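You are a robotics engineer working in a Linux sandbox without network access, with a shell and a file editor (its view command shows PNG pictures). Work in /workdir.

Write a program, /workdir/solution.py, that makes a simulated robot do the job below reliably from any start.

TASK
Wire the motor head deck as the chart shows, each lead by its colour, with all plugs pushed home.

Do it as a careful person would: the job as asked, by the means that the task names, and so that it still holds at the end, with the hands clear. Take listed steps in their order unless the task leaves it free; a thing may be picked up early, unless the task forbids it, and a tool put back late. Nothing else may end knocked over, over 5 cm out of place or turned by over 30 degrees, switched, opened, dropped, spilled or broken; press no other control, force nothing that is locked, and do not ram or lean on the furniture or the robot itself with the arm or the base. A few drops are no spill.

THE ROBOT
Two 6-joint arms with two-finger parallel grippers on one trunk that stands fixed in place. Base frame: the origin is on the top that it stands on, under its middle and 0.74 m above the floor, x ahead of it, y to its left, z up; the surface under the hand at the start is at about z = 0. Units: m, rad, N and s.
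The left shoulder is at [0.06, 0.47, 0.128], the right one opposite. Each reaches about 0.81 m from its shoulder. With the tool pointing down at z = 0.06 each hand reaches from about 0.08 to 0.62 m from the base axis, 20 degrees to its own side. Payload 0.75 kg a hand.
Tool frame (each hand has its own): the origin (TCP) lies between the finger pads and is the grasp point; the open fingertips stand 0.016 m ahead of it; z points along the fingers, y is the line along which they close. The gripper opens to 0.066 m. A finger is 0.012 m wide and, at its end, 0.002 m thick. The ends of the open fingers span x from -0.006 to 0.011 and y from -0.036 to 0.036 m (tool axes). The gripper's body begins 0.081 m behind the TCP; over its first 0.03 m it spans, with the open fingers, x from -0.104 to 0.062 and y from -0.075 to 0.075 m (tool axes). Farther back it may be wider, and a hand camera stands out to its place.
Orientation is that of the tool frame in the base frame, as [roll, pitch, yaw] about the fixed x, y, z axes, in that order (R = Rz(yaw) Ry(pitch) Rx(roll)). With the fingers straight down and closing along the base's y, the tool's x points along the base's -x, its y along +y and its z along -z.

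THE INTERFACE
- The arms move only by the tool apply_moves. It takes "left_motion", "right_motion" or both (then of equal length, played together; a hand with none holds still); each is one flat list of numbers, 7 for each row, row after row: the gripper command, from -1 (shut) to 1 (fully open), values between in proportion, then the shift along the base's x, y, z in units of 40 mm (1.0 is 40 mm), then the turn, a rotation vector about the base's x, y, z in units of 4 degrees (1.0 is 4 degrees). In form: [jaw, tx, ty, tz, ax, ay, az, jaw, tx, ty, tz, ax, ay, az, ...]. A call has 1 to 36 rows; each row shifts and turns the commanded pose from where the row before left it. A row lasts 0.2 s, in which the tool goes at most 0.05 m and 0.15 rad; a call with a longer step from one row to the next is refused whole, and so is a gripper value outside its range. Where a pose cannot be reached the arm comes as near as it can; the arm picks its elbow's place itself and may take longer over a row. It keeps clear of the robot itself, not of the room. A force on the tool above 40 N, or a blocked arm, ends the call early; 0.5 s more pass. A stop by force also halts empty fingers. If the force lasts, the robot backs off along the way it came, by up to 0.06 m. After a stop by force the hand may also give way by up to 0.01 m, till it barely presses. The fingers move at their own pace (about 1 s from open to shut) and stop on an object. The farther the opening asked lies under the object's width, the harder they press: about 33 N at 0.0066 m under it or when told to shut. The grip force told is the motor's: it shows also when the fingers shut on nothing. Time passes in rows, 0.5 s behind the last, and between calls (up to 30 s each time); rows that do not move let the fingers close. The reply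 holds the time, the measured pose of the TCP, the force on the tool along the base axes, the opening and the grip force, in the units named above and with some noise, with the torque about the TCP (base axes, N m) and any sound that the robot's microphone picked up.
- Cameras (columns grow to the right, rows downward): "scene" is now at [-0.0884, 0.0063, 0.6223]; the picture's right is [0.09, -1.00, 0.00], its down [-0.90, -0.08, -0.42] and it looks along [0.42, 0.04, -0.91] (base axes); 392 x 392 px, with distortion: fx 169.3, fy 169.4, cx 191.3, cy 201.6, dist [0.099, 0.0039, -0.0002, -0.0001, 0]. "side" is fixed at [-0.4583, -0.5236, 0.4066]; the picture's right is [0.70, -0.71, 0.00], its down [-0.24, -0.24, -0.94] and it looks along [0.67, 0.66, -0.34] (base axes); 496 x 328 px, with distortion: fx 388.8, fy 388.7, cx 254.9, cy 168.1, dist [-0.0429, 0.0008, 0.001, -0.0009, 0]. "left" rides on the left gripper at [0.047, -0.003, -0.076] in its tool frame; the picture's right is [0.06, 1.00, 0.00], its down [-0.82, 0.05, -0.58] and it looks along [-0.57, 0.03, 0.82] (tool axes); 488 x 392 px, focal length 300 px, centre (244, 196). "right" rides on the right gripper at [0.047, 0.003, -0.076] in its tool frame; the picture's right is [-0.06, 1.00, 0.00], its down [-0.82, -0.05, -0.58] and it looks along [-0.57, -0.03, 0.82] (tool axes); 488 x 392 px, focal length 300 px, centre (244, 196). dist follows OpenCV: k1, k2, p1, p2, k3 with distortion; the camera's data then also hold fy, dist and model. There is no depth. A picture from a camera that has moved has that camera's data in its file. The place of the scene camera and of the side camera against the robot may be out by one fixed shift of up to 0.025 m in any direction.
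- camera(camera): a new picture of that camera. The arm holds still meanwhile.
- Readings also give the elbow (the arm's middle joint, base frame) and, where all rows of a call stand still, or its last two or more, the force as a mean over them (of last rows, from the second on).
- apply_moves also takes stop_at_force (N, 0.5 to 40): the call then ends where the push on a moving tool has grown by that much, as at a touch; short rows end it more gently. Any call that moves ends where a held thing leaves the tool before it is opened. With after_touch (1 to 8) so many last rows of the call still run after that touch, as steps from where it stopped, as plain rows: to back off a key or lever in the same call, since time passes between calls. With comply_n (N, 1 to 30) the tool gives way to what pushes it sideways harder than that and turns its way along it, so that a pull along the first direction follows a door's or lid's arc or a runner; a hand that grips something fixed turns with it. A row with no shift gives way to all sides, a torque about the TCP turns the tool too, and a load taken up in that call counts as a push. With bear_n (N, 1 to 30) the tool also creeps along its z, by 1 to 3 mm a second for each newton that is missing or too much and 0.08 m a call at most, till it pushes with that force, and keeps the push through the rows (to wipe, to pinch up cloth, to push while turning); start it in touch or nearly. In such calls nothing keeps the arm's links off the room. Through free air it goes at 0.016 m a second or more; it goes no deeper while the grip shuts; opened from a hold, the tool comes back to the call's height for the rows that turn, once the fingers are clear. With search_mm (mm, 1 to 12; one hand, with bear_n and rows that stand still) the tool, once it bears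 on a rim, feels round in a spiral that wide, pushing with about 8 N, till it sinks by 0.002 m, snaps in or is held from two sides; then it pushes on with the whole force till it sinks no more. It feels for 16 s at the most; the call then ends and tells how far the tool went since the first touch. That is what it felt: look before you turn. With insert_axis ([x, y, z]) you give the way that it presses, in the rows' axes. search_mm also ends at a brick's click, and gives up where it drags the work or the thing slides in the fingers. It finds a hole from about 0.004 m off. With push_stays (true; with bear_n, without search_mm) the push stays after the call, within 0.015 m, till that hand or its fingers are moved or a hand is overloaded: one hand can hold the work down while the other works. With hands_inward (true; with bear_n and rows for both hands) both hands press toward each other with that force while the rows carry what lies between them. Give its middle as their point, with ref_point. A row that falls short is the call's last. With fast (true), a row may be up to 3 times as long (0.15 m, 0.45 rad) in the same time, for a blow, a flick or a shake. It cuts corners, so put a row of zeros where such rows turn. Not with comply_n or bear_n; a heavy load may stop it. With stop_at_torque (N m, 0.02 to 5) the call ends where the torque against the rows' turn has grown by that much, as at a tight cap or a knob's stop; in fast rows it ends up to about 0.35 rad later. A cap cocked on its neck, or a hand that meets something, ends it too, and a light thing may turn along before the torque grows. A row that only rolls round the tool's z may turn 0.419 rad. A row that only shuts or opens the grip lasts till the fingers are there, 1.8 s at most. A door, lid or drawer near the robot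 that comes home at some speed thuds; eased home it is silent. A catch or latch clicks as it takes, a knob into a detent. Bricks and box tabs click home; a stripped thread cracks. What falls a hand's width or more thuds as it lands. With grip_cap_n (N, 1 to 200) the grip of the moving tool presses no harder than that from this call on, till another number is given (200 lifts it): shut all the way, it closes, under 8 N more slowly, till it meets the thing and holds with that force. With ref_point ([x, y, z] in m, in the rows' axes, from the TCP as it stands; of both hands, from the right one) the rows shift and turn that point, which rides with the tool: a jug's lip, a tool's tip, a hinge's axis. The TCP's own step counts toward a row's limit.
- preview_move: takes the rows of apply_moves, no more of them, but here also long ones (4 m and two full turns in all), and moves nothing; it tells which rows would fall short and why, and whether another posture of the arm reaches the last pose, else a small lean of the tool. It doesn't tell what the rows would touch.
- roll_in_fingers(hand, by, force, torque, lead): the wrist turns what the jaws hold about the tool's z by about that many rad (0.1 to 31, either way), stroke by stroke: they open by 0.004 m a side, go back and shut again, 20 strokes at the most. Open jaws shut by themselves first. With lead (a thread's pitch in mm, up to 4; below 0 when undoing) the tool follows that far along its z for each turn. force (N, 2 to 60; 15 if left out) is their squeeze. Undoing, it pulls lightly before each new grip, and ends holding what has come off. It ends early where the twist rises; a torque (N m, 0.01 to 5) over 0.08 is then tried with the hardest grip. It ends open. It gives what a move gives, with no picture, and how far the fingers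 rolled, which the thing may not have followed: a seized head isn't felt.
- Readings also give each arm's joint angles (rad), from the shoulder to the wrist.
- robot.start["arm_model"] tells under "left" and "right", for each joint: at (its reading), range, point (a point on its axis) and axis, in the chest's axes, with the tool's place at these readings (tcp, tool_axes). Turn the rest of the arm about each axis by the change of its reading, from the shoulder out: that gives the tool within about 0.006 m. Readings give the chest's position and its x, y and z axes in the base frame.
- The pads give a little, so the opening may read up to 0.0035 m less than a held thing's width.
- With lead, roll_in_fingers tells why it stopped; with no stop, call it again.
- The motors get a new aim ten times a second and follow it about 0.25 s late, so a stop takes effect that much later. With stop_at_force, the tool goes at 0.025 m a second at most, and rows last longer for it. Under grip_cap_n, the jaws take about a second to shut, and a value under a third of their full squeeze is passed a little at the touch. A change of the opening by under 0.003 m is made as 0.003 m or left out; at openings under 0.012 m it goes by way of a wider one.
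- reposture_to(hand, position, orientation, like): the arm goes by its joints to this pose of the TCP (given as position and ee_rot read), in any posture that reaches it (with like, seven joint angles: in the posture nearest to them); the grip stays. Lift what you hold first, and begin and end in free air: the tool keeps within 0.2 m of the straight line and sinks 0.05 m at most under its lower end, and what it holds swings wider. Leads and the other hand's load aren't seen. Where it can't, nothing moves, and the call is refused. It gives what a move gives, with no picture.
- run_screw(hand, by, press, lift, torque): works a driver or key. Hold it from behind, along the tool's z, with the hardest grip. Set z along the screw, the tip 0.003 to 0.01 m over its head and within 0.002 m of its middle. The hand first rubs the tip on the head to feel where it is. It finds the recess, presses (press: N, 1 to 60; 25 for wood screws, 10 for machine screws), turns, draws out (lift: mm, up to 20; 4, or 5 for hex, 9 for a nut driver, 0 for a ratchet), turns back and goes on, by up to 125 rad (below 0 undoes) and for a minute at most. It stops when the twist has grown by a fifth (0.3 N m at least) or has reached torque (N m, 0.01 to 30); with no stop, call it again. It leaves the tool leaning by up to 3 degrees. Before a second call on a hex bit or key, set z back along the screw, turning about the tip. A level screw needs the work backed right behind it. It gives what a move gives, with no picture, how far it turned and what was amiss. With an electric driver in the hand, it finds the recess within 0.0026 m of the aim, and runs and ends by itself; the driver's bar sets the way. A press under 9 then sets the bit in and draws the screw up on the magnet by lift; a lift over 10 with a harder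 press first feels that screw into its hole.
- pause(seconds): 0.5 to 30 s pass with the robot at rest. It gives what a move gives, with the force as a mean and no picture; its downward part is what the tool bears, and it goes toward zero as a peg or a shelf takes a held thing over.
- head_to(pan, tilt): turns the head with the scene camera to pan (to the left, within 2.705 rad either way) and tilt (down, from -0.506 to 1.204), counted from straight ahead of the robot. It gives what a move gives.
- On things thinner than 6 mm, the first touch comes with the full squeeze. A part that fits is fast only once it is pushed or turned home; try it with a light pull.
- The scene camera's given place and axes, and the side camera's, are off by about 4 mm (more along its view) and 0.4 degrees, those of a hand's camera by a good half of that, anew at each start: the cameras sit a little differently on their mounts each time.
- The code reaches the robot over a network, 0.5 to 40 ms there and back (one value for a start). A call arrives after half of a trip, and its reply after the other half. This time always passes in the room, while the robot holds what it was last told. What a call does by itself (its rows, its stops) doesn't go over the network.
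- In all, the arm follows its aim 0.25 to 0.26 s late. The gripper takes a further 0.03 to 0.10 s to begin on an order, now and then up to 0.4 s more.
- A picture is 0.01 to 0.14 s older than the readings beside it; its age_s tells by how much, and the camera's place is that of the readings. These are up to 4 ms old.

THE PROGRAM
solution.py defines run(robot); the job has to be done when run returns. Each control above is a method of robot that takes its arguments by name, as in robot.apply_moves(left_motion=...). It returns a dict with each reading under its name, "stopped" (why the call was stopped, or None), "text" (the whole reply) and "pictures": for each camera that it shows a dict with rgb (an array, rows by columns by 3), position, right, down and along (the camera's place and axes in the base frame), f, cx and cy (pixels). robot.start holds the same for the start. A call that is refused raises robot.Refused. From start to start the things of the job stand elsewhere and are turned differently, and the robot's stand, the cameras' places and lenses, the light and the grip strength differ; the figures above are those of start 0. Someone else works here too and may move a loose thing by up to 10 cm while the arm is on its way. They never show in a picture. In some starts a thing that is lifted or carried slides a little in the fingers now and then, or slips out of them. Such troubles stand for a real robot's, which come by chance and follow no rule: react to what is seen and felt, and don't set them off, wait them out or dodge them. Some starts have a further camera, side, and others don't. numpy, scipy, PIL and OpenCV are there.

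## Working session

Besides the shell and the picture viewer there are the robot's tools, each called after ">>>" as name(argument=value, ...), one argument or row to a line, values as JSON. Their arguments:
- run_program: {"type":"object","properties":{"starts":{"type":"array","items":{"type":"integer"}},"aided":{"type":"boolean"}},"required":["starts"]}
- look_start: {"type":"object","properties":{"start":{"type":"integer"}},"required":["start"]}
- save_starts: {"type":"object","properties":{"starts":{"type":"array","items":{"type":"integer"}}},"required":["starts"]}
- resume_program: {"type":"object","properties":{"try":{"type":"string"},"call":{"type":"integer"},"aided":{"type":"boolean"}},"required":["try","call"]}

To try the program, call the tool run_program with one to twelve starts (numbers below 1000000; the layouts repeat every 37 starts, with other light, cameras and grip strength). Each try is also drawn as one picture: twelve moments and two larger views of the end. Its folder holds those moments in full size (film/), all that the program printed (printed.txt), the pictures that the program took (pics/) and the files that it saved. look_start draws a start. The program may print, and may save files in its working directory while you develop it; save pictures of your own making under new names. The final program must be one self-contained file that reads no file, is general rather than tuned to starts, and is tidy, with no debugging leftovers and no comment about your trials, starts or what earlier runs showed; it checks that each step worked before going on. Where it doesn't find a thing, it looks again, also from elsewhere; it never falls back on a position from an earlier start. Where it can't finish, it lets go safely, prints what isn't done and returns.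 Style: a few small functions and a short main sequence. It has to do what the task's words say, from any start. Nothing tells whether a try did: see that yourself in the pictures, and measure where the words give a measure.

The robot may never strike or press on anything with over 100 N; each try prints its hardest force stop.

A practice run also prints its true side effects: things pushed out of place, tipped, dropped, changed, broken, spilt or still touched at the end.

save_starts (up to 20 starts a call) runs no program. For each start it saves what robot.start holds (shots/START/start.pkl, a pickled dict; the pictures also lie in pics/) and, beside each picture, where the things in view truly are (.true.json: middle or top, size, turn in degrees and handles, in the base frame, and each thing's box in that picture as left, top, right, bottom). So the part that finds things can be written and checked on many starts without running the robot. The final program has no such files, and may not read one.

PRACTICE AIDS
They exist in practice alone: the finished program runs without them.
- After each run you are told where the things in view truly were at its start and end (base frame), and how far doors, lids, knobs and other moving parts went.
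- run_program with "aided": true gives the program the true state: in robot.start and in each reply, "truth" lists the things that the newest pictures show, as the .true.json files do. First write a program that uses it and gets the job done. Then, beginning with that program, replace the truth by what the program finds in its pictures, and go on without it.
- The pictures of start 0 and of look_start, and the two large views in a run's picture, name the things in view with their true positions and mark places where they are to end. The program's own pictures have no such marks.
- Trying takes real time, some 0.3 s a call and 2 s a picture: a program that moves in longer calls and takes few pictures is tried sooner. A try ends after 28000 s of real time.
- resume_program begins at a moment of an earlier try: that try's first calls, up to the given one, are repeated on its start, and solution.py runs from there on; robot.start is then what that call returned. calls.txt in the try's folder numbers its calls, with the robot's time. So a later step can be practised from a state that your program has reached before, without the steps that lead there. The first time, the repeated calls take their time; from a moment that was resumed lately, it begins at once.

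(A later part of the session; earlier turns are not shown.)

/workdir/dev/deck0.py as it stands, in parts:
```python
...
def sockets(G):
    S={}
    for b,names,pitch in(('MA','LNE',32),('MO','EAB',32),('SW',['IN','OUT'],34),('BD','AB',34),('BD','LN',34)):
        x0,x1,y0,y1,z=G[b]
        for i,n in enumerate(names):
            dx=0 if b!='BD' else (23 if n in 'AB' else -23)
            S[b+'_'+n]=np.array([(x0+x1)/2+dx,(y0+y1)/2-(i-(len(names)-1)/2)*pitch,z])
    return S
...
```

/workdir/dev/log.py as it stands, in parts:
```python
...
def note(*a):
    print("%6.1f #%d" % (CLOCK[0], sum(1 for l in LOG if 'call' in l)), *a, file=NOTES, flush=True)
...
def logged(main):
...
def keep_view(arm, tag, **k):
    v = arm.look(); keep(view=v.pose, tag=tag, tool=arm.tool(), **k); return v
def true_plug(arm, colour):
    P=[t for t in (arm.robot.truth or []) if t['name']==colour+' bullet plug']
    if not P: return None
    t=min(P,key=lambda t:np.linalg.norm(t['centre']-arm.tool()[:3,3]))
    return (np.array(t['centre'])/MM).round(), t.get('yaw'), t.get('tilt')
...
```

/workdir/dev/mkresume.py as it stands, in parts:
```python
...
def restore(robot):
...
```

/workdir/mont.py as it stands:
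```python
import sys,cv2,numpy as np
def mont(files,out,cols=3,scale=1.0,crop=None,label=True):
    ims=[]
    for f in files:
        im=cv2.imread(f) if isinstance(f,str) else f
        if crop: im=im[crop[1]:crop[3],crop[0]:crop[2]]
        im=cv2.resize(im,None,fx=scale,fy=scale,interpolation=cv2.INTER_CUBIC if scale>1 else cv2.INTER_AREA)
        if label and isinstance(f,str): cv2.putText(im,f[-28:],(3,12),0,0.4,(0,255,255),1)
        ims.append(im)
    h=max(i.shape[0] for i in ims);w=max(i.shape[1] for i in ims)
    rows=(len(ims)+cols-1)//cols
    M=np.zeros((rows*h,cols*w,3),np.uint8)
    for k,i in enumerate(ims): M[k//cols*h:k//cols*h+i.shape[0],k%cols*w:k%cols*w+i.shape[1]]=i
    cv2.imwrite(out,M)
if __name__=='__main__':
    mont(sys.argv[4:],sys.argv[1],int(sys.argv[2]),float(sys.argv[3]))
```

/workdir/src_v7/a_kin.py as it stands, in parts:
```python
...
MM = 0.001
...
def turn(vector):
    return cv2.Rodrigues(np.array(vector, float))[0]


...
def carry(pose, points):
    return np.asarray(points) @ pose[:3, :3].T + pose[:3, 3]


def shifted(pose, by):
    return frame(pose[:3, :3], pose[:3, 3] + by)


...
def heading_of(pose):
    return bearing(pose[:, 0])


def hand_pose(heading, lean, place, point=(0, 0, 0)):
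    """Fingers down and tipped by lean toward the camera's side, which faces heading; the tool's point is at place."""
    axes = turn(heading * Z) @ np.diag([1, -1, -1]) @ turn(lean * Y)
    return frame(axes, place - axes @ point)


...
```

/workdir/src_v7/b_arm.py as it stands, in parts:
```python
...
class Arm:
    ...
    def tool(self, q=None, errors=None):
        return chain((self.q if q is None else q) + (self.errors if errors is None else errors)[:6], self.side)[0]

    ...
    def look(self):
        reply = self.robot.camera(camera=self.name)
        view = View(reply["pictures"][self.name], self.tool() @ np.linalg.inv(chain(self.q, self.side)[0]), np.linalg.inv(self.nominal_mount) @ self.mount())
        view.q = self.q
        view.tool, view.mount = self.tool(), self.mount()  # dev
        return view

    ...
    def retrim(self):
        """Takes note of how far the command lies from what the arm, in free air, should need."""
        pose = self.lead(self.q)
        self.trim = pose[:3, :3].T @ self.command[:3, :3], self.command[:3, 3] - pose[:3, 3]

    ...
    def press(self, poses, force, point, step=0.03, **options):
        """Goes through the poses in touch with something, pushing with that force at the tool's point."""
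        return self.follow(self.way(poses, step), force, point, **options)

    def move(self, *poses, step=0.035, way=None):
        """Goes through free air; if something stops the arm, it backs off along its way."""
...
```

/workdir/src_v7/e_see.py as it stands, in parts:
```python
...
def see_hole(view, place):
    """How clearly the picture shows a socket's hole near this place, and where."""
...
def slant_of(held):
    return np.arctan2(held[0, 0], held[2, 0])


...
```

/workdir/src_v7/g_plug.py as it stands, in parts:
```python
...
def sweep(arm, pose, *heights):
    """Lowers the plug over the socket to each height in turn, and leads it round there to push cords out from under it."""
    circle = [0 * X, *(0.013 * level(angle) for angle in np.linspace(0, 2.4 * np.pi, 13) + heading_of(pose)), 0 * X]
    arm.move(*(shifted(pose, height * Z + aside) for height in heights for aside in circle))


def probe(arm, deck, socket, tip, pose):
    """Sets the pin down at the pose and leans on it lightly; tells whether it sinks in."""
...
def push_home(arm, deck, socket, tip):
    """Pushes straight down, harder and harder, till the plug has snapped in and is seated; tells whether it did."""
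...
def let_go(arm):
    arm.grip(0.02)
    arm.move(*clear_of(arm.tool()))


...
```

```bash
cd /workdir && cat src/f_pick.py; cat dev/log.py; cat build.sh
```

```text
# ---------------------------------------------------------------- taking up a plug

class Lead:
    """A lead, the two sockets that it joins, and where it was seen last."""
    SLACK = 0.16

    def __init__(self, colour, sockets, deck):
        self.colour, self.sockets, self.place, self.misses = colour, sockets, None, 0
        self.length = np.linalg.norm(deck.sockets[sockets[0]] - deck.sockets[sockets[1]]) + self.SLACK


def survey(arm, deck, place):
    """Looks down on the bench at that place, from as far back as keeps the hand off the chart."""
    poses = (looking_pose(arm, place * [1, 1, 0] + [-back, 0, 0.28], place * [1, 1, 0] + 0.02 * X, np.pi) for back in np.arange(0.03, 0.5, 0.02))
    arm.opening = OPEN
    travel(arm, deck, next(pose for pose in poses if deck.clears_chart(pose, 0.035)), 0.17)
    view = arm.look()
    keep(view=view.pose, tool=view.tool, tag="survey")
    return BenchView(view, deck)


def search_places(deck, arm):
    near = deck.middle[1] + 0.19 * arm.side
    return [np.array([x, y, 0]) for x, y in ((0.33, near), (0.1, near - 0.03 * arm.side), (0.12, 0.28 * arm.side), (0.27, 0.33 * arm.side), (0.28, 0.46 * arm.side), (0.42, 0.36 * arm.side))]


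def find_leads(arms, deck, leads):
    """Notes where each lead lies: at its clearest plug, or else at its clearest stretch of cord."""
    benches = []
    for arm in arms:
        make_way(arms, arm)
        benches += [survey(arm, deck, place) for place in search_places(deck, arm)]
    for lead in leads:
        found = [fit for bench in benches for fit in bench.plugs(lead.colour)] or [fit for bench in benches for fit in bench.cords(lead.colour)]
        if found:
            lead.place = carry(max(found, key=lambda fit: fit[0])[1], -0.03 * X)


def pick_pose(arm, deck, plug, leans=(30, 22, 15, 8, 0, -10)):
    """The hand's pose with its fingertips on the bench on both sides of the lying plug, or None."""
    fingertips = np.array([[x, y, 0.016] for x in (-0.006, 0.006) for y in (-0.013, 0.013)])
    for twist, lean in itertools.product((0, 7, -7, 14, -14), leans):
        pose = hand_pose(heading_of(plug) + twist * DEG, lean * DEG, carry(plug, (PIN + BODY / 2 - GRIP) * X), PAD)
        pose[2, 3] -= carry(pose, fingertips)[:, 2].min()
        free = not deck.covers(carry(pose, np.r_[fingertips, fingertips * [1.5, 1.2, 0]]), 2 * MM).any()
        if free and deck.suits(arm, pose, shifted(pose, 0.07 * Z)) and arm.clears_itself(*(shifted(pose, up * Z) for up in (0.15, 0.07, 0))):
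            return pose


def crowding(bench, plug):
    """How much lies where the fingers would close on the plug, on its worse side."""
    return max(bench.clutter(plug @ frame(origin=[-0.007, y, 0]), 0.017, 0.003) for y in (-0.012, 0.012))


def find_loose(arm, deck, lead, benches, finder):
    """The pose of a plug or a stretch of cord that the hand can take, from the first of these pictures that shows one, or None."""
    for bench in benches:
        found = sorted(finder(bench, lead.colour)[:60], key=lambda fit: 2 * crowding(bench, fit[1]) - fit[0])
        note("survey", lead.colour, [(round(float(s), 2), (deck.local(p[:3, 3])[:2] / MM).round().tolist(), round(heading_of(p) / DEG), round(float(crowding(bench, p)), 2)) for s, p in found[:3]])
        for _, pose in found[lead.misses % 2:] + found[:1]:
            if crowding(bench, pose) < 0.45 and pick_pose(arm, deck, pose) is not None:
                return pose


def close_in(arm, deck, lead, thing, finder):
    """Looks at the lying thing from close by till the hand hovers right over it; gives its pose, the pose to grip it in, and its crowding."""
    pose = pick_pose(arm, deck, thing)
    for _ in range(3):
        if pose is None:
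            break
        travel(arm, deck, shifted(pose, 0.07 * Z), 0.15 if np.linalg.norm((arm.tool() - pose)[:2, 3]) > 0.05 else 0)
        view = arm.look()
        keep(view=view.pose, tool=view.tool, tag="hover", colour=lead.colour)
        bench = BenchView(view, deck)
        near = finder(bench, lead.colour, thing[:3, 3], 0.03)
        if not near:
            raise Trouble("it is no longer where it was")
        before, thing = thing, min(near, key=lambda fit: np.linalg.norm((fit[1] - thing)[:3] @ [0.05, 0, 0, 10]) - fit[0])[1]
        note(lead.colour, "hover", round(near[0][0], 2), (thing - before)[:2, 3] / MM, round(heading_of(thing) / DEG), "crowd", round(float(crowding(bench, thing)), 2))
        pose = pick_pose(arm, deck, thing)
        if pose is not None and thing[:3, 0] @ before[:3, 0] > 0.95 and np.linalg.norm((thing - before)[:3, 3]) < 0.015:
            return thing, pose, crowding(bench, thing)
    raise Trouble("the hand could not get over it")


def pinch(arm, pose, thinnest, thickest):
    """Sets the fingertips down at the pose and shuts them on a thing of that thickness."""
    arm.opening = 0.021
    arm.settle(shifted(pose, 0.02 * Z), PAD, 1.5 * MM)
    arm.press([pose], -2 * Z, PAD, step=0.01)
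    note("down", (arm.tool() - pose)[:3, 3] / MM @ pose[:3, :3], "lean", round(np.arcsin(pose[2, 0]) / DEG))
    if arm.tool()[2, 3] > pose[2, 3] + 0.005:
        raise Trouble("the fingers met something beside it")
    if arm.force[2] > 12:
        arm.press([arm.tool()], -2 * Z, PAD)
    arm.grip(0, 3)
    note("width", arm.width / MM)
    if not thinnest < arm.width < thickest:
        arm.grip(0.021)
        raise Trouble("the fingers did not get it alone")


def take(arm, deck, lead, plug):
    """Grips the lying plug and lifts it; gives its pose in the hand."""
    plug, pose, crowded = close_in(arm, deck, lead, plug, BenchView.plugs)
    pinch(arm, pose, 0.0085, 0.013)
    held = np.linalg.inv(arm.tool()) @ plug @ frame(origin=(PIN + BODY / 2) * X)
    rise(arm, 0.045)
    if crowded > 0.06 and lead.misses < 2:
        raise Trouble("the fingers may have caught a cord with the plug")
    return frame(held_pose(slant_of(held))[:3, :3], held[:3, 3] * [1, 0, 1])


def shift_lead(arm, deck, lead, cord, spot):
    """Draws a lead whose plugs cannot be taken to a free spot, by its cord."""
    pinch(arm, close_in(arm, deck, lead, cord, BenchView.cords)[1], 0.001, 0.006)
    travel(arm, deck, frame(arm.tool()[:3, :3], spot + 0.095 * Z), 0.095)
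    lead.place = spot


def check_grip(arm):
    if arm.width < 0.008:
        raise Trouble("the plug slipped out of the fingers")


# ---------------------------------------------------------------- standing a plug up in the fingers

def swing_poses(deck, held, slant, angle):
    """The hand's poses that keep the pin's tip at the foot of the rim while the plug turns in the fingers to that slant."""
    foot, pad, now = deck.rim(angle, MM) + 0.002 * Z, carry(held, -GRIP * X), slant_of(held)
    return [hand_pose(heading_of(deck.pose) + angle + np.pi, (25 * DEG - b) / 3, foot, pad + GRIP * np.array([np.sin(b), 0, np.cos(b)]))
            for b in np.linspace(now, slant, int(abs(now - slant) / (7 * DEG)) + 2)]


class Lane:
    """The free bench on one side of the deck: angles at which the hand can work at the rim, and a spot for a lead's loose end."""

    def __init__(self, arm, deck, lead, socket):
        def cost(angle, beyond, along, across, pull):
            patch = frame(deck.pose[:3, :3] @ turn(angle * Z), deck.rim(angle, beyond))
            return self.bench.clutter(patch, along, across, lead.colour) + pull * np.linalg.norm((patch[:3, 3] - deck.sockets[socket])[:2])

        self.bench = survey(arm, deck, deck.middle + [0, 0.21 * arm.side, 0])
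        angles = np.radians([*range(72, 130, 7), 152, 160, 170]) * arm.side
        self.angles = sorted((angle for angle in angles if deck.suits(arm, *swing_poses(deck, held_pose(80 * DEG), 25 * DEG, angle))),
                             key=lambda angle: cost(angle, 0.022, 0.018, 0.01, 3))
        spots = [(angle, beyond) for angle in np.radians(range(85, 135, 5)) * arm.side for beyond in (0.08, 0.1, 0.12)
                 if np.linalg.norm((deck.rim(angle, beyond) - arm.shoulder)[:2]) > 0.21]
        self.spot = deck.rim(*min(spots, key=lambda spot: cost(*spot, 0.04, 0.03, 1)))
        note("lane", np.degrees(self.angles[:3]), deck.local(self.spot)[:2] / MM)


def turn_upright(arm, deck, held, slant, angle):
    """With a light grip, sets the pin against the deck's rim and swings the hand over it."""
    swing, inward = swing_poses(deck, held, slant, angle), unit(deck.middle - deck.rim(angle))
    start = shifted(swing[0], 0.002 * Z - 0.007 * inward)
    travel(arm, deck, shifted(start, 0.025 * Z - 0.005 * inward), 0.08)
    arm.settle(start, held[:3, 3], 1.5 * MM, 2)
    arm.play(rest=1, grip_cap_n=8)
    arm.press([swing[0], *swing], 3 * inward, held[:3, 3])
    note("swing", round(angle / DEG), (arm.tool() - swing[-1])[:3, 3] / MM @ turn(heading_of(swing[0]) * Z), arm.force)
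    arm.press([shifted(swing[-1], -0.008 * inward)], 0 * Z, PAD, grip_cap_n=200)


def measure_held(arm, deck, angle):
    """Looks at the held plug against the bench beside the deck; gives its pose in the hand."""
    views, usual = [], held_pose(30 * DEG)[:3, 3]
    for aside, beyond in ((-3.5, 0.022), (3.5, 0.04), (-7, 0.055), (8, 0.02)):
        pose = hand_pose(heading_of(deck.pose) + angle + np.pi, 0, deck.rim(angle + aside * DEG, beyond) + 0.035 * Z, usual)
        travel(arm, deck, pose, 0.14 if np.linalg.norm((arm.tool() - pose)[:2, 3]) > 0.07 else 0)
        check_grip(arm)
        views.append(arm.look())
        keep(view=views[-1].pose, tool=arm.tool(), mount=arm.mount(), tag="pivoted", colour=arm.colour, n=len(views))
        if len(views) > 1:
            score, held = see_held(views, arm.mount(), arm.width)
            note("held", round(score, 1), "slant", round(slant_of(held) / DEG), "slid", (carry(held, -GRIP * X) - PAD) @ held[:3, :3] / MM, true_held(arm, held))
            if score > (5, 4.6, 3.8)[len(views) - 2]:
                return held
    raise Trouble("the plug was not made out in the fingers")


def socket_poses(arm, deck, socket, held):
    """The hand's poses that stand the held plug on the socket, those that face the shoulder first."""
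    place = deck.sockets[socket]
    poses = [hand_pose(bearing(arm.shoulder - place) + aside * DEG, -slant_of(held), place, held[:3, 3]) for aside in sorted(range(-90, 91, 10), key=abs)]
    return [pose for pose in poses if deck.suits(arm, shifted(pose, -0.02 * Z), shifted(pose, 0.07 * Z))]


def best_slant(arm, deck, socket):
    for slant in np.arange(30, 56, 4) * DEG:
        if all(socket_poses(arm, deck, socket, held_pose(slant + change)) for change in (-5 * DEG, 0, 2 * DEG)):
            return slant
    raise Trouble(f"{socket} is out of the {arm.name} hand's reach")


def stand_up(arm, deck, socket, held, angles):
    """Turns the plug in the fingers till it can be stood on the socket; gives its pose in the hand."""
    slant = best_slant(arm, deck, socket)
    for attempt in range(4):
        if 16 * DEG < slant_of(held) < slant + 9 * DEG and socket_poses(arm, deck, socket, held):
            return held
        if not slant < slant_of(held) < 87 * DEG or attempt == 3:
            raise Trouble("the plug does not sit in the fingers as needed")
        turn_upright(arm, deck, held, slant - attempt * 6 * DEG, angles[attempt % len(angles)])
        held = measure_held(arm, deck, angles[attempt % len(angles)])


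# ---- development only
import pickle, traceback, time
np.set_printoptions(precision=2, suppress=True, linewidth=200)
LOG = []
CLOCK = [0]
NOTES = open("notes.txt", "w") if __name__ != "offline" else __import__("sys").stdout
def note(*a):
    print("%6.1f #%d" % (CLOCK[0], sum(1 for l in LOG if 'call' in l)), *a, file=NOTES, flush=True)
def keep(**k):
    LOG.append(k)
class Logged:
    def __init__(s, robot):
        s.robot, s.start, s.Refused, s.truth = robot, robot.start, robot.Refused, robot.start.get("truth")
    def __getattr__(s, name):
        def call(**k):
            r = getattr(s.robot, name)(**k)
            CLOCK[0] = r.get("t", CLOCK[0])
            if "truth" in r: s.truth = r["truth"]
            q = {a: b for a, b in r.items() if a != "pictures"}
            q["pictures"] = {c: {a: (cv2.imencode(".png", b)[1] if a == "rgb" else b) for a, b in p.items()} for c, p in (r.get("pictures") or {}).items()}
            LOG.append(dict(call=name, args=k, reply=q))
            if name == "apply_moves" and (r["stopped"] or "out of reach" in r["text"] or "heard" in r):
                note("   !", (r["stopped"] or "")[:110], [(a, b) for a, b in r.items() if "reach" in a or a == "heard"])
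            return r
        return call
def logged(main):
    def run(robot):
        t = time.time()
        try:
            main(Logged(robot))
        except Exception:
            traceback.print_exc(file=__import__("sys").stdout)
        print("wall %.0f cpu %.0f" % (time.time() - t, time.process_time()))
        pickle.dump(LOG, open("log.pkl", "wb"))
    return run
def keep_view(arm, tag, **k):
    v = arm.look(); keep(view=v.pose, tag=tag, tool=arm.tool(), **k); return v
def true_plug(arm, colour):
    P=[t for t in (arm.robot.truth or []) if t['name']==colour+' bullet plug']
    if not P: return None
    t=min(P,key=lambda t:np.linalg.norm(t['centre']-arm.tool()[:3,3]))
    return (np.array(t['centre'])/MM).round(), t.get('yaw'), t.get('tilt')
def true_held(arm, held):
    t=true_plug(arm, arm.colour)
    if t is None or t[1] is None: return None
    return "true slant %.0f dz %.1f"%(t[2]-np.arcsin(arm.tool()[2,0])/DEG, carry(arm.tool()@held,-0.0235*X)[2]/MM-t[0][2])
def keep_scene(arm, tag):
    if SCENES:
        arm.robot.camera(camera="side" if "side" in arm.robot.start["pictures"] else "scene"); keep(tag=tag, view=np.eye(4), colour=arm.colour)
SCENES = False
def last_look(arms, deck):
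    arm = arms[int(deck.chart[1, 3] < -0.05)]; middle = deck.chart[:3, 3]; make_way(arms, arm)
    arm.move(looking_pose(arm, np.array([deck.middle[0] - 0.03, middle[1], 0.32]), middle + [0, 0, -0.05], np.pi))
    view = arm.look(); keep(view=view.pose, tool=view.tool, tag="chart", end=True)
    print("chart moved", ((see_chart(view, deck)[0] - deck.chart)[:3, 3] / MM).round())
#!/bin/bash
# build.sh extra files...: core modules + extras -> solution.py
cd /workdir; cat src/[a-y]_*.py "$@" > solution.py; python3 -m py_compile solution.py
```

```bash
cd /workdir && grep -h -A3 "probe YES" runs/038_start6/notes.txt | cut -c1-260 | head -40; cat dev/t66.py; cat dev/data.py; cat dev/off.py; cat dev/t59.py
```

```text
 162.9 #112 probe YES [ 0.93 -0.65 -0.03] [-0.03  0.54 -3.12] [-5.45 -2.54  5.3 ] [ 0.26  0.61 -4.59] [-2.65 -2.27  8.2 ] [ 0.11  0.64 -7.53] [-4.06 -2.02  7.6 ] None
 163.7 #113 push [-0. -0. -8.] [-0.13 -0.63 -9.64] [-3.8 -2.8 18.8]
 164.5 #114    !  [('heard', 'snap')]
 164.5 #114 push [ -1.9  -1.4 -15. ] [  0.31  -0.3  -13.73] [ 1.3  3.8 22.2]
--
 228.2 #161 probe YES [-0.77  0.97 -1.38] [-1.09  0.13 -7.69] [-3.62 -5.16  5.3 ] None
 229.2 #162    !  [('heard', 'snap')]
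 229.2 #162 push [-0. -0. -8.] [  0.95  -0.54 -14.34] [-0.7  0.9 13.3]
 229.9 #163 push [ -0.35   0.45 -15.  ] [  0.89  -0.72 -14.35] [ 0.3 -1.4 17.4]
--
 298.4 #218 probe YES [ 0.78  0.04 -1.23] [-0.35  0.3  -2.46] [-4.73 -3.95  3.9 ] [-0.27  0.27 -5.96] [-3.3  -3.59  5.2 ] (array([354., -56.,  58.]), -74.0, 1)
 299.1 #219    !  [('heard', 'snap')]
 299.1 #219 push [-0. -0. -8.] [  0.52  -0.39 -12.64] [ 0.  -0.3 14.5]
 299.9 #220 push [  0.    -0.15 -15.  ] [  0.75  -0.37 -14.19] [-0.8 -0.1 17.6]
--
 358.8 #260 probe YES [-0.99 -0.15 -1.68] [-1.43 -0.31 -4.19] [-2.46 -3.7   5.4 ] [-1.26 -0.03 -6.5 ] [-2.41 -5.09  5.  ] (array([369.,  55.,  72.]), -30.0, 2)
 359.5 #261 push [-0. -0. -8.] [ 1.5   0.06 -9.45] [ 1.   2.4 13.2]
 360.3 #262 push [  0.5   1.2 -15. ] [  1.57  -0.13 -10.24] [-2.1 -3.2 18.8]
 361.0 #263    !  [('heard', 'snap')]
--
 421.1 #303 probe YES [-0.18  1.33  0.13] [-1.11  0.46 -5.06] [-1.06  3.19  4.7 ] (array([308., -55.,  59.]), 49.0, 1)
 421.9 #304    !  [('heard', 'snap')]
 421.9 #304 push [-0. -0. -8.] [ -0.8    1.39 -13.36] [ 1.2 -0.7 14.2]
 422.6 #305 push [  0.6   -0.35 -15.  ] [ -0.71   1.57 -13.07] [-3.  -3.8 20. ]
--
 503.1 #369 probe YES [-0.65  1.46 -0.57] [-1.26  1.11 -2.28] [-2.7  -0.38  8.8 ] [-2.05  1.18 -6.67] [-5.09 -1.28  6.  ] (array([238., -18.,  62.]), -122.0, 2)
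 503.9 #370    !  [('heard', 'snap')]
 503.9 #370 push [-0. -0. -8.] [  1.04   1.47 -14.29] [-1.  -1.3 14.3]
 504.6 #371 push [ -0.5   -0.65 -15.  ] [  0.75   1.43 -15.31] [ 1.   4.4 14.4]
--
 564.7 #415 probe YES [ 0.21  0.24 -1.31] [-0.37  0.47 -3.44] [-3.5   4.93  3.6 ] [-0.47  0.51 -6.49] [-3.05  2.4   5.  ] (array([298., 104.,  57.]), -86.0, 0)
 565.4 #416    !  [('heard', 'snap')]
 565.4 #416 push [-0. -0. -8.] [ -0.44   0.94 -13.54] [ 2.7 -0.9 10.5]
 566.2 #417 push [  1.35  -0.45 -15.  ] [ -0.4    0.95 -14.04] [-1.7  2.1 16.6]
--
 640.4 #473 probe YES [-0.06 -0.77 -1.19] [-0.38  0.21 -6.55] [-5.86  2.31  4.1 ] (array([238.,  17.,  62.]), -48.0, 1)
 641.1 #474    !  [('heard', 'snap')]
 641.1 #474 push [-0. -0. -8.] [  0.92  -0.94 -13.34] [ 0.6  1.  14.8]
 641.9 #475 push [  0.3   0.5 -15. ] [  0.98  -0.95 -13.04] [-1.9  0.7 22.2]
--
# 'over' and 'home' pictures for given run:socket pairs
from data import *
ims=[]
for a in sys.argv[1:]:
    r,s=a.split(':'); s=s.replace('_',' ')
    V=[v for v in views(r,['over','home','failed']) if v.info['socket']==s]
    for v in V[-2:]:
        im=cv2.resize(v.rgb[0:200,144:344],None,fx=1.6,fy=1.6,interpolation=cv2.INTER_CUBIC)
        cv2.putText(im,'%s %s %s'%(r[9:],s,v.info['tag']),(2,im.shape[0]-6),0,0.6,(255,0,255),2); ims.append(im)
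show(ims,6,1)
from off import *
def views(pattern,tags):
    for r in sorted(glob.glob('/workdir/runs/'+pattern)):
        name=r.split('/')[-1]; L=load(name); deck=None
        for i,l in enumerate(L):
            if 'deck' in l: deck=l['deck']
            if l.get('tag') in tags:
                v=View(pic(L[i-1])); v.pose=l['view']; v.tool=l.get('tool'); v.deck=deck; v.run=name; v.info=l; v.things=things(L[i-1]); v.hand=L[i-1]['args']['camera']
                yield v
import glob,sys
sys.path.insert(0,'/workdir'); sys.path.insert(0,'/workdir/dev')
_g=globals(); _n=__name__; __name__='offline'
for f in sorted(glob.glob('/workdir/src/[a-y]_*.py'))+['/workdir/dev/log.py']:
    exec(compile(open(f).read(),f,'exec'),_g)
__name__=_n
from lg import *
from mont import mont as _mont
def show(ims,cols=3,scale=1,out='/workdir/tmp/a.png'):
    _mont([np.ascontiguousarray(i[...,::-1]) if i.ndim==3 else cv2.cvtColor(i,cv2.COLOR_GRAY2BGR) for i in ims],out,cols,scale)
# height history of plugs that ever stand >=1.5 mm high after HOME
from off import *
import re
for r in sorted(glob.glob('/workdir/runs/'+sys.argv[1])):
    name=r.split('/')[-1]; L=load(name); deck=Deck([l['deck'] for l in L if 'deck' in l][0]); n=0; H={}
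    for l in L:
        n+='call' in l
        if l.get('tag')=='home': H[l['socket']]=(l['colour'],[])
        if 'call' in l:
            for s,(col,h) in H.items():
                P=[x for x in things(l) if x['name']==col+' bullet plug' and np.linalg.norm(np.array(x['centre'])[:2]-deck.sockets[s][:2])<0.006]
                if P:
                    z=round((P[0]['centre'][2]-deck.sockets[s][2])/MM-9.7)
                    if not h or h[-1][1]!=z: h.append((n,z,P[0].get('tilt')))
    for s,(col,h) in H.items():
        if any(x[1]>=1 for x in h): print(name,s,h[:8])
```

```bash
cd /workdir && cat dev/t89.py; cat dev/t92.py; cat dev/mkresume.py; cat dev/x4.py; cat dev/sub.py; df -h /workdir | tail -1
```

```text
# dataset: over views with outcome
from data import *
HOME={'MAINS':50,'BOARD':50,'SWITCH':54,'MOTOR':64}
out=[]
for r in sorted(glob.glob('/workdir/runs/02[79]_*')+glob.glob('/workdir/runs/03[07]_*')):
    name=r.split('/')[-1]
    try: L=load(name)
    except Exception: continue
    n=0; cur=None
    for i,l in enumerate(L):
        if 'call' in l: n+=1
        if 'deck' in l: deck=Deck(l['deck'])
        if l.get('tag')=='over':
            cur=dict(run=name,n=n,socket=l['socket'],colour=l['colour'],pic=next(iter(L[i-1]['reply']['pictures'].values())),pose=l['view'],tool=l['tool'],held=l['held'],place=deck.sockets[l['socket']],res='?',high=None); out.append(cur)
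        if l.get('tag') in('home','failed') and cur:
            cur['res']=l['tag']; cur['after']=next(iter(L[i-1]['reply']['pictures'].values()))
            if l['tag']=='home':
                for k in L[i:i+14]:
                    if 'call' in k and k['call']=='camera' or k is L[min(i+13,len(L)-1)] and 'call' in k:
                        P=[t['centre'] for t in things(k) if t['name']==cur['colour']+' bullet plug' and np.linalg.norm((t['centre']-cur['place'])[:2])<0.007]
                        if P: cur['high']=round(P[0][2]*1000)-HOME[cur['socket'].split()[0]]; break
pickle.dump(out,open('../tmp/over.pkl','wb')); print(len(out),[(o['run'],o['n'],o['socket'],o['high']) for o in out if (o['high'] or 0)>0], sum(o['high'] is None for o in out))
# 'over' crops for chosen sockets, sorted by the anchor's angle; args: pattern(s) comma, sockets...
from data import *
items=[]
for r in sorted(sum((glob.glob('/workdir/runs/'+p) for p in sys.argv[1].split(',')),[])):
    name=r.split('/')[-1]; filled={}
    for v in views(name,['over','home']):
        s,col=v.info['socket'],v.info['colour']; deck=Deck(v.deck); place=deck.sockets[s]
        if v.info['tag']=='home': filled[s]=col; continue
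        other=[k for k,c in filled.items() if c==col and k!=s]
        if s.replace(' ','_') not in sys.argv[2:] or not other: continue
        rel=np.degrees(bearing(deck.sockets[other[0]]-place)-heading_of(v.tool)+np.pi)%360-180
        im=(255*(v.rgb/255.)**0.7).astype('u1')[0:330,148:340].copy()
        cv2.putText(im,'%s %s %.0f'%(name[1:].replace('start',''),s.split()[1],rel),(2,324),0,0.6,(255,0,255),2); items.append((s,rel,im))
show([im for _,_,im in sorted(items,key=lambda t:t[:2])][:50],10,1)
# mkresume.py run:call ... -> dev/state.py with the calibration, filled sockets and the next 'over' for each; restore picks by the arm's position
from off import *
cases=[]
for a in sys.argv[1:]:
    run,n=a.split(':'); n=int(n); L=load(run); c=[l for l in L if 'deck' in l][0]; deck=Deck(c['deck'])
    chart=None
    for i,l in enumerate(L):
        if l.get('tag')=='chart' and not l.get('end'):
            v=View(pic(L[i-1])); v.pose=l['view']; chart=see_chart(v,deck)[0]
    filled={}; k=0; over=None
    for i,l in enumerate(L):
        k+='call' in l
        if 'call' in l and k==n: at=l['reply']['left_position']+l['reply']['right_position']
        if k<=n and l.get('tag')=='home': filled[l['socket']]=l['tool'].round(4).tolist()
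        if k>=n and l.get('tag')=='over' and over is None: over=dict(socket=l['socket'],colour=l['colour'],held=l['held'].round(5).tolist(),hand=L[i-1]['args']['camera'],heading=float(heading_of(l['tool'])))
    cases.append(dict(at=list(at),errors=[e.tolist() for e in c['errors']],deck=c['deck'].tolist(),chart=chart.tolist(),filled=filled,over=over)); print(run,list(filled),over and over['socket'])
open('/workdir/dev/state.py','w').write(f'''
CASES={cases}
def restore(robot):
    robot.start=dict(robot.start); P={{}}
    for h in ('left','right'):
        r=robot.camera(camera=h); P.update(r['pictures']); robot.start.update(r)
    robot.start['pictures']=P
    c=min(CASES,key=lambda c:np.linalg.norm(np.r_[robot.start['left_position'],robot.start['right_position']]-c['at']))
    arms=[Arm(robot,'left',1),Arm(robot,'right',-1)]
    for a,e in zip(arms,c['errors']):
        a.errors=np.array(e); a.command=a.lead(a.q); a.retrim()
        if a.width<0.015: a.opening=0
    deck=Deck(np.array(c['deck'])); deck.chart=np.array(c['chart']); deck.filled={{k:np.array(v) for k,v in c['filled'].items()}}
    keep(deck=deck.pose,errors=[a.errors for a in arms])
    return arms,deck,c['over']
WIRING={{'brown':('MAINS L','SWITCH IN'),'black':('SWITCH OUT','BOARD L'),'blue':('MAINS N','BOARD N'),'green':('MAINS E','MOTOR E'),'red':('BOARD A','MOTOR A'),'white':('BOARD B','MOTOR B')}}
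''')
def main(robot):
    arms,deck,o=restore(robot); arm,eye=arms if o['hand']=='left' else arms[::-1]; arm.colour=o['colour']
    held=np.array(o['held']); socket=o['socket']; place=deck.sockets[socket]
    pose=hand_pose(o['heading'],-slant_of(held),place,held[:3,3])
    def snap():
        for h in (60,130):
            head=eye.side*h*DEG
            eye.move(looking_pose(eye,place+0.22*level(head)+0.09*Z,place+0.04*Z,head)); keep_view(eye,'eye',socket=socket)
        keep_view(arm,'eye',socket=socket)
    snap()
    arm.move(shifted(pose,0.014*Z)); snap()
run=logged(main)
def sub(f,a,b,n=1):
    f='/workdir/src/'+f; s=open(f).read(); assert s.count(a)==n,(f,a,s.count(a))
    open(f,'w').write(s.replace(a,b))
def swap(f,name,new):
    import re
    f='/workdir/src/'+f; s=open(f).read(); m=re.search(r'^def '+name+r'\(.*?(?=\n\n\n|\Z)',s,re.S|re.M); assert m,name
    open(f,'w').write(s[:m.start()]+new.strip('\n')+('\n' if m.end()==len(s) else '')+s[m.end():])
/dev/vda        252G  8.6G   73G  11% /
```

```bash
cd /workdir/dev && python3 t59.py '03[0-8]_*' 2>&1 | cut -c1-200
```

```text
030_start16 MOTOR A [(167, 2, 0)]
030_start16 MAINS E [(530, 2, 2)]
030_start7 SWITCH IN [(348, 2, 1)]
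030_start9 BOARD L [(192, 2, 2)]
Traceback (most recent call last):
  File "/workdir/dev/t59.py", line 5, in <module>
    name=r.split('/')[-1]; L=load(name); deck=Deck([l['deck'] for l in L if 'deck' in l][0]); n=0; H={}
                                                   ~~~~~~~~~~~~~~~~~~~~~~~~~~~~~~~~~~~~~^^^
IndexError: list index out of range
```

```bash
cd /workdir && for r in 038_start6:465:480 038_start50:265:285 038_start55:248:262 038_start55:638:655 038_start1:138:152; do IFS=: read n a b <<< "$r"; echo == $n; awk -v a=$a -v b=$b '{n=substr($2,2)+0; if(n>=a&&n<=b) print}' runs/$n/notes.txt | cut -c1-200; done
```

```text
== 038_start6
 630.0 #467 over SWITCH IN 0.97 [ 0.8 -0.2] (array([235.,  16.,  82.]), -48.0, 1)
 640.4 #473 probe YES [-0.06 -0.77 -1.19] [-0.38  0.21 -6.55] [-5.86  2.31  4.1 ] (array([238.,  17.,  62.]), -48.0, 1)
 641.1 #474    !  [('heard', 'snap')]
 641.1 #474 push [-0. -0. -8.] [  0.92  -0.94 -13.34] [ 0.6  1.  14.8]
 641.9 #475 push [  0.3   0.5 -15. ] [  0.98  -0.95 -13.04] [-1.9  0.7 22.2]
 642.6 #477 HOME (array([238.,  17.,  55.]), -49.0, 2)
== 038_start50
 391.9 #266 over BOARD L 0.95 [-1.4 -0.6] (array([ 260., -103.,   79.]), -69.0, 1)
 402.9 #273 probe YES [-0.21  0.29 -0.33] [ 0.75 -0.62 -3.88] [-1.13 -2.35  5.9 ] [ 0.85 -0.46 -6.59] [-1.54 -1.76  5.7 ] (array([ 258., -105.,   57.]), -69.0, 1)
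 403.6 #274 push [-0. -0. -8.] [-1.52  0.46 -9.74] [-3.1 -4.3 19.4]
 404.3 #275 push [ -1.55  -2.15 -15.  ] [ -1.44  -0.01 -12.61] [-0.9 -1.8 22.2]
 405.0 #276    !  [('heard', 'snap')]
 405.0 #276 push [ -2.    -3.05 -22.  ] [ -2.89  -0.46 -15.14] [-0.1 -1.  25.4]
 405.7 #277 push [ -2.05  -3.55 -29.  ] [ -3.17  -0.52 -15.94] [ 2.1  5.  24.8]
 406.5 #279 HOME (array([ 258., -106.,   51.]), -68.0, 2)
 413.0 #284 lane [-114. -128. -107.] [  19.87 -227.13]
 413.0 #284 ===== black SWITCH OUT misses 0
 413.0 #284 survey black [(0.89, [2.0, -202.0], -105, 0.0)]
== 038_start55
 357.5 #249 over SWITCH IN 0.81 [-0.6  0.6] (array([189., -35.,  83.]), -90.0, 1)
 367.8 #255 probe YES [ 0.62  0.03 -1.1 ] [ 0.35 -0.35 -7.37] [-1.81  1.58  7.  ] (array([188., -34.,  61.]), -90.0, 2)
 368.5 #256 push [-0. -0. -8.] [-0.27  0.98 -9.17] [-1.6  5.7 18.1]
 369.2 #257    !  [('heard', 'snap')]
 369.2 #257 push [ -0.8    2.85 -15.  ] [ -0.1    1.29 -15.24] [-0.9 -2.  20. ]
 370.0 #258 push [ -1.25   1.85 -22.  ] [ -1.29   2.22 -17.39] [ 1.2 -5.4 21.1]
 370.7 #260 HOME (array([188., -33.,  55.]), -91.0, 2)
== 038_start55
 909.7 #641 over BOARD N 0.96 [-1.2  0. ] (array([ 258., -138.,   72.]), 138.0, 3)
 920.2 #647 probe YES [ 0.07  0.16 -0.41] [ 0.17 -0.59 -6.38] [-0.01 -1.91  6.9 ] (array([ 257., -139.,   57.]), 138.0, 3)
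 920.9 #648 push [-0. -0. -8.] [-0.46  0.04 -9.5 ] [-0.1  0.2 15. ]
 921.7 #649    !  [('heard', 'snap')]
 921.7 #649 push [ -0.05   0.1  -15.  ] [ -0.28  -0.04 -13.19] [ 0.3 -1.  21.3]
 922.5 #650 push [  0.1  -0.4 -22. ] [ -0.17  -0.29 -12.88] [ 0.9 -4.2 26.1]
 923.4 #652 HOME (array([ 257., -139.,   50.]), 139.0, 2)
== 038_start1
 218.5 #142 probe YES [-1.5   0.15 -0.41] [-0.1  -0.03 -4.42] [1.86 1.09 7.  ] [-0.03 -0.18 -7.05] [-1.65  2.02  6.5 ] (array([238., 116.,  61.]), 3.0, 2)
 219.3 #143 push [-0. -0. -8.] [ 0.53 -0.12 -8.97] [-6.7 10.  23.2]
 220.0 #144 push [ -3.35   5.   -15.  ] [ -0.02   0.31 -11.35] [ 1.7 -4.2 16.9]
 220.8 #145    !  [('heard', 'snap')]
 220.8 #145 push [ -2.5   2.9 -22. ] [ -0.1    0.49 -13.26] [ 0.4 -1.6 26.4]
 221.5 #146 push [ -2.3   2.1 -29. ] [  0.01   0.44 -13.96] [-2.3  0.2 34. ]
 222.5 #148 HOME (array([239., 116.,  55.]), 3.0, 2)
```

```bash
cd /workdir && grep -n " over " runs/038_start1/notes.txt | cut -c1-80 | sed -n 1,3p; grep " over " runs/037_start9/notes.txt | cut -c1-80 | sed -n 1,3p
cd dev && python3 mkresume.py 038_start6:467 038_start50:266 038_start55:249 038_start55:641 038_start1:135 037_start9:96
cat > x5.py <<'EOF'
def main(robot):
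    arms,deck,o=restore(robot); arm,eye=arms if o['hand']=='left' else arms[::-1]; arm.colour=o['colour']
    held=np.array(o['held']); socket=o['socket']; place=deck.sockets[socket]; tip=held[:3,3]
    pose=hand_pose(o['heading'],-slant_of(held),place,held[:3,3])
    view=keep_view(arm,'over',socket=socket,held=held,colour=arm.colour)
    clear,hole=see_hole(view,place); pose=shifted(pose,(hole if clear>0.6 else place)-place)
    def enter():
        keep_view(arm,'low',socket=socket,held=held,colour=arm.colour)
        ok=any(probe(arm, deck, socket, tip, shifted(pose, turn(heading_of(pose) * Z)[:, :2] @ aside * MM)) for aside in ((0, 0), (0, 0), (-1.5, 0), (1.5, 0), (0, 1.3), (0, -1.3)))
        keep_view(arm,'entered',socket=socket,held=held,colour=arm.colour)
    sweep(arm,pose,0.014,0.004)
    enter()
    arm.press([shifted(pose,0.004*Z)],0*Z,tip,step=0.005); arm.retrim()
    sweep(arm,pose,0.0005)
    note('after scrape',(carry(arm.tool(),tip)-place)/MM)
    arm.move(shifted(pose,0.004*Z))
    enter()
    arm.heard=''
    push_home(arm,deck,socket,tip); keep_view(arm,'home',socket=socket,held=held,colour=arm.colour)
    let_go(arm); arm.look(); print('plug',true_plug(arm,arm.colour),socket)
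run=logged(main)
EOF
cd .. && ./build.sh dev/log.py dev/state.py dev/x5.py
```

```text
29: 146.2 #93 over MAINS L 0.95 [0.8 0.2] (array([297., 203.,  79.]), -87.0, 1)
48: 207.5 #135 over SWITCH IN 0.98 [-0.2  0.4] (array([238., 113.,  82.]), 3.0, 
66: 275.2 #182 over BOARD L 0.99 [-0.8  0.4] (array([306.,  44.,  79.]), 56.0, 1
 141.7 #96 over MAINS L 0.58 [-0.4 -0.8] (array([199., 103.,  78.]), 131.0, 1)
 203.2 #136 over SWITCH IN 0.97 [ 0.8 -0.4] (array([138.,  18.,  83.]), 39.0, 0)
 269.1 #182 over BOARD L 0.99 [0.  0.6] (array([207., -58.,  80.]), 51.0, 1)Traceback (most recent call last):
  File "/workdir/dev/mkresume.py", line 13, in <module>
    if 'call' in l and k==n: at=l['reply']['left_position']+l['reply']['right_position']
                                ~~~~~~~~~~^^^^^^^^^^^^^^^^^
KeyError: 'left_position'
```

```bash
cd /workdir/dev && python3 mkresume.py 038_start6:466 038_start50:265 038_start55:248 038_start55:640 038_start1:134 037_start9:95 && cd .. && ./build.sh dev/log.py dev/state.py dev/x5.py
```

```text
038_start6 ['BOARD B', 'MOTOR B', 'BOARD A', 'MOTOR A', 'BOARD L', 'SWITCH OUT', 'MAINS L'] SWITCH IN
038_start50 ['MAINS N', 'BOARD N', 'MAINS L', 'SWITCH IN'] BOARD L
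038_start55 ['BOARD L', 'SWITCH OUT', 'MAINS L'] SWITCH IN
038_start55 ['BOARD L', 'SWITCH OUT', 'MAINS L', 'SWITCH IN', 'BOARD A', 'MOTOR A', 'MAINS N'] BOARD N
038_start1 ['MAINS L'] SWITCH IN
037_start9 [] MAINS L
```

>>> resume_program(
  try="038_start1",
  call=134,
  aided=true,
)

```text
start 1: the program ran to its end; ended at 240 s after 38 calls; force stops 0; side effects: none; picture: runs/039_start1/film.png
truly, at the start (base frame, m): brown lead middle [0.319, 0.269, 0.002]; brown bullet plug middle [0.222, 0.266, 0.006], turned -86.0 degrees; brown bullet plug middle [0.245, 0.234, 0.006], turned -86.0 degrees; black lead middle [0.243, -0.133, 0.003]; black bullet plug middle [0.16, -0.08, 0.006], turned -114.0 degrees; black bullet plug middle [0.164, -0.119, 0.006], turned -114.0 degrees; blue lead middle [0.289, 0.441, 0.006]; blue bullet plug middle [0.199, 0.385, 0.006], turned -55.0 degrees; blue bullet plug middle [0.235, 0.369, 0.006], turned -55.0 degrees; green lead middle [0.366, 0.439, 0.002]; green bullet plug middle [0.297, 0.509, 0.006], turned -126.0 degrees; green bullet plug middle [0.293, 0.47, 0.006], turned -126.0 degrees; red lead middle [0.313, -0.148, 0.002]; red bullet plug middle [0.212, -0.189, 0.006], turned -59.0 degrees; red bullet plug middle [0.246, -0.209, 0.006], turned -60.0 degrees; white lead middle [0.247, -0.3, 0.002]
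truly, at the end (base frame, m): brown lead middle [0.25, 0.144, 0.078]; brown bullet plug middle [0.298, 0.204, 0.05], turned -88.0 degrees; brown bullet plug middle [0.238, 0.117, 0.054], turned 1.0 degrees; black lead middle [0.243, -0.133, 0.003]; black bullet plug middle [0.16, -0.08, 0.006], turned -114.0 degrees; black bullet plug middle [0.164, -0.119, 0.006], turned -114.0 degrees; blue lead middle [0.287, 0.443, 0.006]; blue bullet plug middle [0.199, 0.385, 0.006], turned -55.0 degrees; blue bullet plug middle [0.228, 0.378, 0.006], turned -57.0 degrees; green lead middle [0.366, 0.439, 0.002]; green bullet plug middle [0.297, 0.509, 0.006], turned -126.0 degrees; green bullet plug middle [0.293, 0.47, 0.006], turned -126.0 degrees; red lead middle [0.313, -0.148, 0.002]; red bullet plug middle [0.212, -0.189, 0.006], turned -59.0 degrees; red bullet plug middle [0.246, -0.209, 0.006], turned -60.0 degrees; white lead middle [0.247, -0.3, 0.002]
plug (array([238., 117.,  54.]), 1.0, 1) SWITCH IN
wall 69 cpu 1
```

>>> resume_program(
  try="038_start50",
  call=265,
  aided=true,
)

```text
start 50: the program ran to its end; ended at 423 s after 37 calls; force stops 0; side effects: none; picture: runs/040_start50/film.png
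truly, at the start (base frame, m): brown lead middle [0.41, 0.181, 0.002]; brown bullet plug middle [0.311, 0.181, 0.006], turned -81.0 degrees; brown bullet plug middle [0.336, 0.151, 0.006], turned -81.0 degrees; black lead middle [0.191, -0.188, 0.002]; black bullet plug middle [0.101, -0.145, 0.006], turned -91.0 degrees; black bullet plug middle [0.121, -0.18, 0.006], turned -91.0 degrees; blue lead middle [0.262, 0.14, 0.002]; blue bullet plug middle [0.157, 0.17, 0.006], turned -98.0 degrees; blue bullet plug middle [0.172, 0.134, 0.006], turned -98.0 degrees; green lead middle [0.254, 0.245, 0.002]; green bullet plug middle [0.161, 0.278, 0.006], turned -100.0 degrees; green bullet plug middle [0.174, 0.241, 0.006], turned -100.0 degrees; red lead middle [0.204, -0.289, 0.002]; red bullet plug middle [0.097, -0.31, 0.006], turned -71.0 degrees; red bullet plug middle [0.127, -0.336, 0.006], turned -71.0 degrees; white lead middle [0.382, -0.428, 0.002]
truly, at the end (base frame, m): brown lead middle [0.186, -0.001, 0.075]; brown bullet plug middle [0.248, 0.054, 0.05], turned -84.0 degrees; brown bullet plug middle [0.188, -0.033, 0.054], turned -45.0 degrees; black lead middle [0.308, -0.149, 0.049]; black bullet plug middle [0.258, -0.105, 0.053], turned -72.0 degrees; black bullet plug middle [0.293, -0.255, 0.009], turned 22.0 degrees; blue lead middle [0.246, -0.045, 0.055]; blue bullet plug middle [0.248, 0.022, 0.05], turned 134.0 degrees; blue bullet plug middle [0.258, -0.139, 0.05], turned 37.0 degrees; green lead middle [0.254, 0.245, 0.002]; green bullet plug middle [0.161, 0.278, 0.006], turned -100.0 degrees; green bullet plug middle [0.174, 0.241, 0.006], turned -100.0 degrees; red lead middle [0.208, -0.302, 0.002]; red bullet plug middle [0.098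, -0.311, 0.006], turned -79.0 degrees; red bullet plug middle [0.127, -0.336, 0.006], turned -75.0 degrees; white lead middle [0.382, -0.428, 0.002]
plug (array([ 258., -105.,   53.]), -72.0, 2) BOARD L
wall 69 cpu 1
```

>>> resume_program(
  try="038_start55",
  call=248,
  aided=true,
)

```text
start 55: the program ran to its end; ended at 385 s after 32 calls; force stops 0; side effects: none; picture: runs/041_start55/film.png
truly, at the start (base frame, m): brown lead middle [0.306, 0.13, 0.002]; brown bullet plug middle [0.21, 0.154, 0.006], turned -95.0 degrees; brown bullet plug middle [0.227, 0.119, 0.006], turned -95.0 degrees; black lead middle [0.364, -0.207, 0.009]; black bullet plug middle [0.273, -0.238, 0.006], turned -66.0 degrees; black bullet plug middle [0.305, -0.261, 0.006], turned -66.0 degrees; blue lead middle [0.212, 0.218, 0.002]; blue bullet plug middle [0.103, 0.225, 0.006], turned -85.0 degrees; blue bullet plug middle [0.126, 0.193, 0.006], turned -85.0 degrees; green lead middle [0.342, 0.29, 0.002]; green bullet plug middle [0.251, 0.328, 0.006], turned -104.0 degrees; green bullet plug middle [0.262, 0.291, 0.006], turned -104.0 degrees; red lead middle [0.297, -0.272, 0.002]; red bullet plug middle [0.195, -0.311, 0.006], turned -61.0 degrees; red bullet plug middle [0.229, -0.331, 0.006], turned -61.0 degrees; white lead middle [0.379, -0.439, 0.002]
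truly, at the end (base frame, m): brown lead middle [0.199, -0.013, 0.065]; brown bullet plug middle [0.248, 0.054, 0.05], turned 146.0 degrees; brown bullet plug middle [0.188, -0.033, 0.056], turned -93.0 degrees; black lead middle [0.231, -0.107, 0.062]; black bullet plug middle [0.258, -0.105, 0.05], turned 44.0 degrees; black bullet plug middle [0.188, -0.067, 0.054], turned -25.0 degrees; blue lead middle [0.212, 0.218, 0.002]; blue bullet plug middle [0.103, 0.225, 0.006], turned -85.0 degrees; blue bullet plug middle [0.126, 0.193, 0.006], turned -85.0 degrees; green lead middle [0.342, 0.29, 0.002]; green bullet plug middle [0.251, 0.328, 0.006], turned -104.0 degrees; green bullet plug middle [0.262, 0.291, 0.006], turned -104.0 degrees; red lead middle [0.296, -0.271, 0.002]; red bullet plug middle [0.195, -0.311, 0.006], turned -61.0 degrees; red bullet plug middle [0.229, -0.331, 0.006], turned -61.0 degrees; white lead middle [0.379, -0.439, 0.002]
plug (array([188., -33.,  56.]), -93.0, 1) SWITCH IN
wall 63 cpu 1
```

>>> resume_program(
  try="038_start6",
  call=466,
  aided=true,
)

```text
start 6: the program ran to its end; ended at 660 s after 36 calls; force stops 0; side effects: none; picture: runs/042_start6/film.png
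truly, at the start (base frame, m): brown lead middle [0.271, 0.239, 0.004]; brown bullet plug middle [0.175, 0.244, 0.006], turned -87.0 degrees; brown bullet plug middle [0.194, 0.214, 0.006], turned -84.0 degrees; black lead middle [0.207, -0.141, 0.003]; black bullet plug middle [0.132, -0.073, 0.006], turned -124.0 degrees; black bullet plug middle [0.133, -0.115, 0.006], turned -123.0 degrees; blue lead middle [0.309, 0.288, 0.003]; blue bullet plug middle [0.201, 0.313, 0.006], turned -95.0 degrees; blue bullet plug middle [0.222, 0.281, 0.006], turned -99.0 degrees; green lead middle [0.377, 0.324, 0.002]; green bullet plug middle [0.292, 0.374, 0.006], turned -112.0 degrees; green bullet plug middle [0.297, 0.335, 0.006], turned -111.0 degrees; red lead middle [0.25, -0.19, 0.003]; red bullet plug middle [0.141, -0.192, 0.006], turned -81.0 degrees; red bullet plug middle [0.166, -0.222, 0.006], turned -81.0 degrees; white lead middle [0.384, -0.243, 0.002]
truly, at the end (base frame, m): brown lead middle [0.252, 0.046, 0.079]; brown bullet plug middle [0.298, 0.104, 0.05], turned -85.0 degrees; brown bullet plug middle [0.238, 0.017, 0.056], turned -48.0 degrees; black lead middle [0.266, -0.044, 0.064]; black bullet plug middle [0.238, -0.017, 0.054], turned -122.0 degrees; black bullet plug middle [0.308, -0.055, 0.05], turned 49.0 degrees; blue lead middle [0.289, 0.233, 0.004]; blue bullet plug middle [0.213, 0.307, 0.006], turned 34.0 degrees; blue bullet plug middle [0.217, 0.262, 0.006], turned 78.0 degrees; green lead middle [0.377, 0.324, 0.002]; green bullet plug middle [0.292, 0.374, 0.006], turned -112.0 degrees; green bullet plug middle [0.297, 0.335, 0.006], turned -111.0 degrees; red lead middle [0.4, 0.003, 0.077]; red bullet plug middle [0.354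, -0.055, 0.05], turned -73.0 degrees; red bullet plug middle [0.37, 0.056, 0.064], turned -30.0 degrees; white lead middle [0.369, -0.057, 0.071]
plug (array([238.,  17.,  56.]), -48.0, 1) SWITCH IN
wall 57 cpu 1
```

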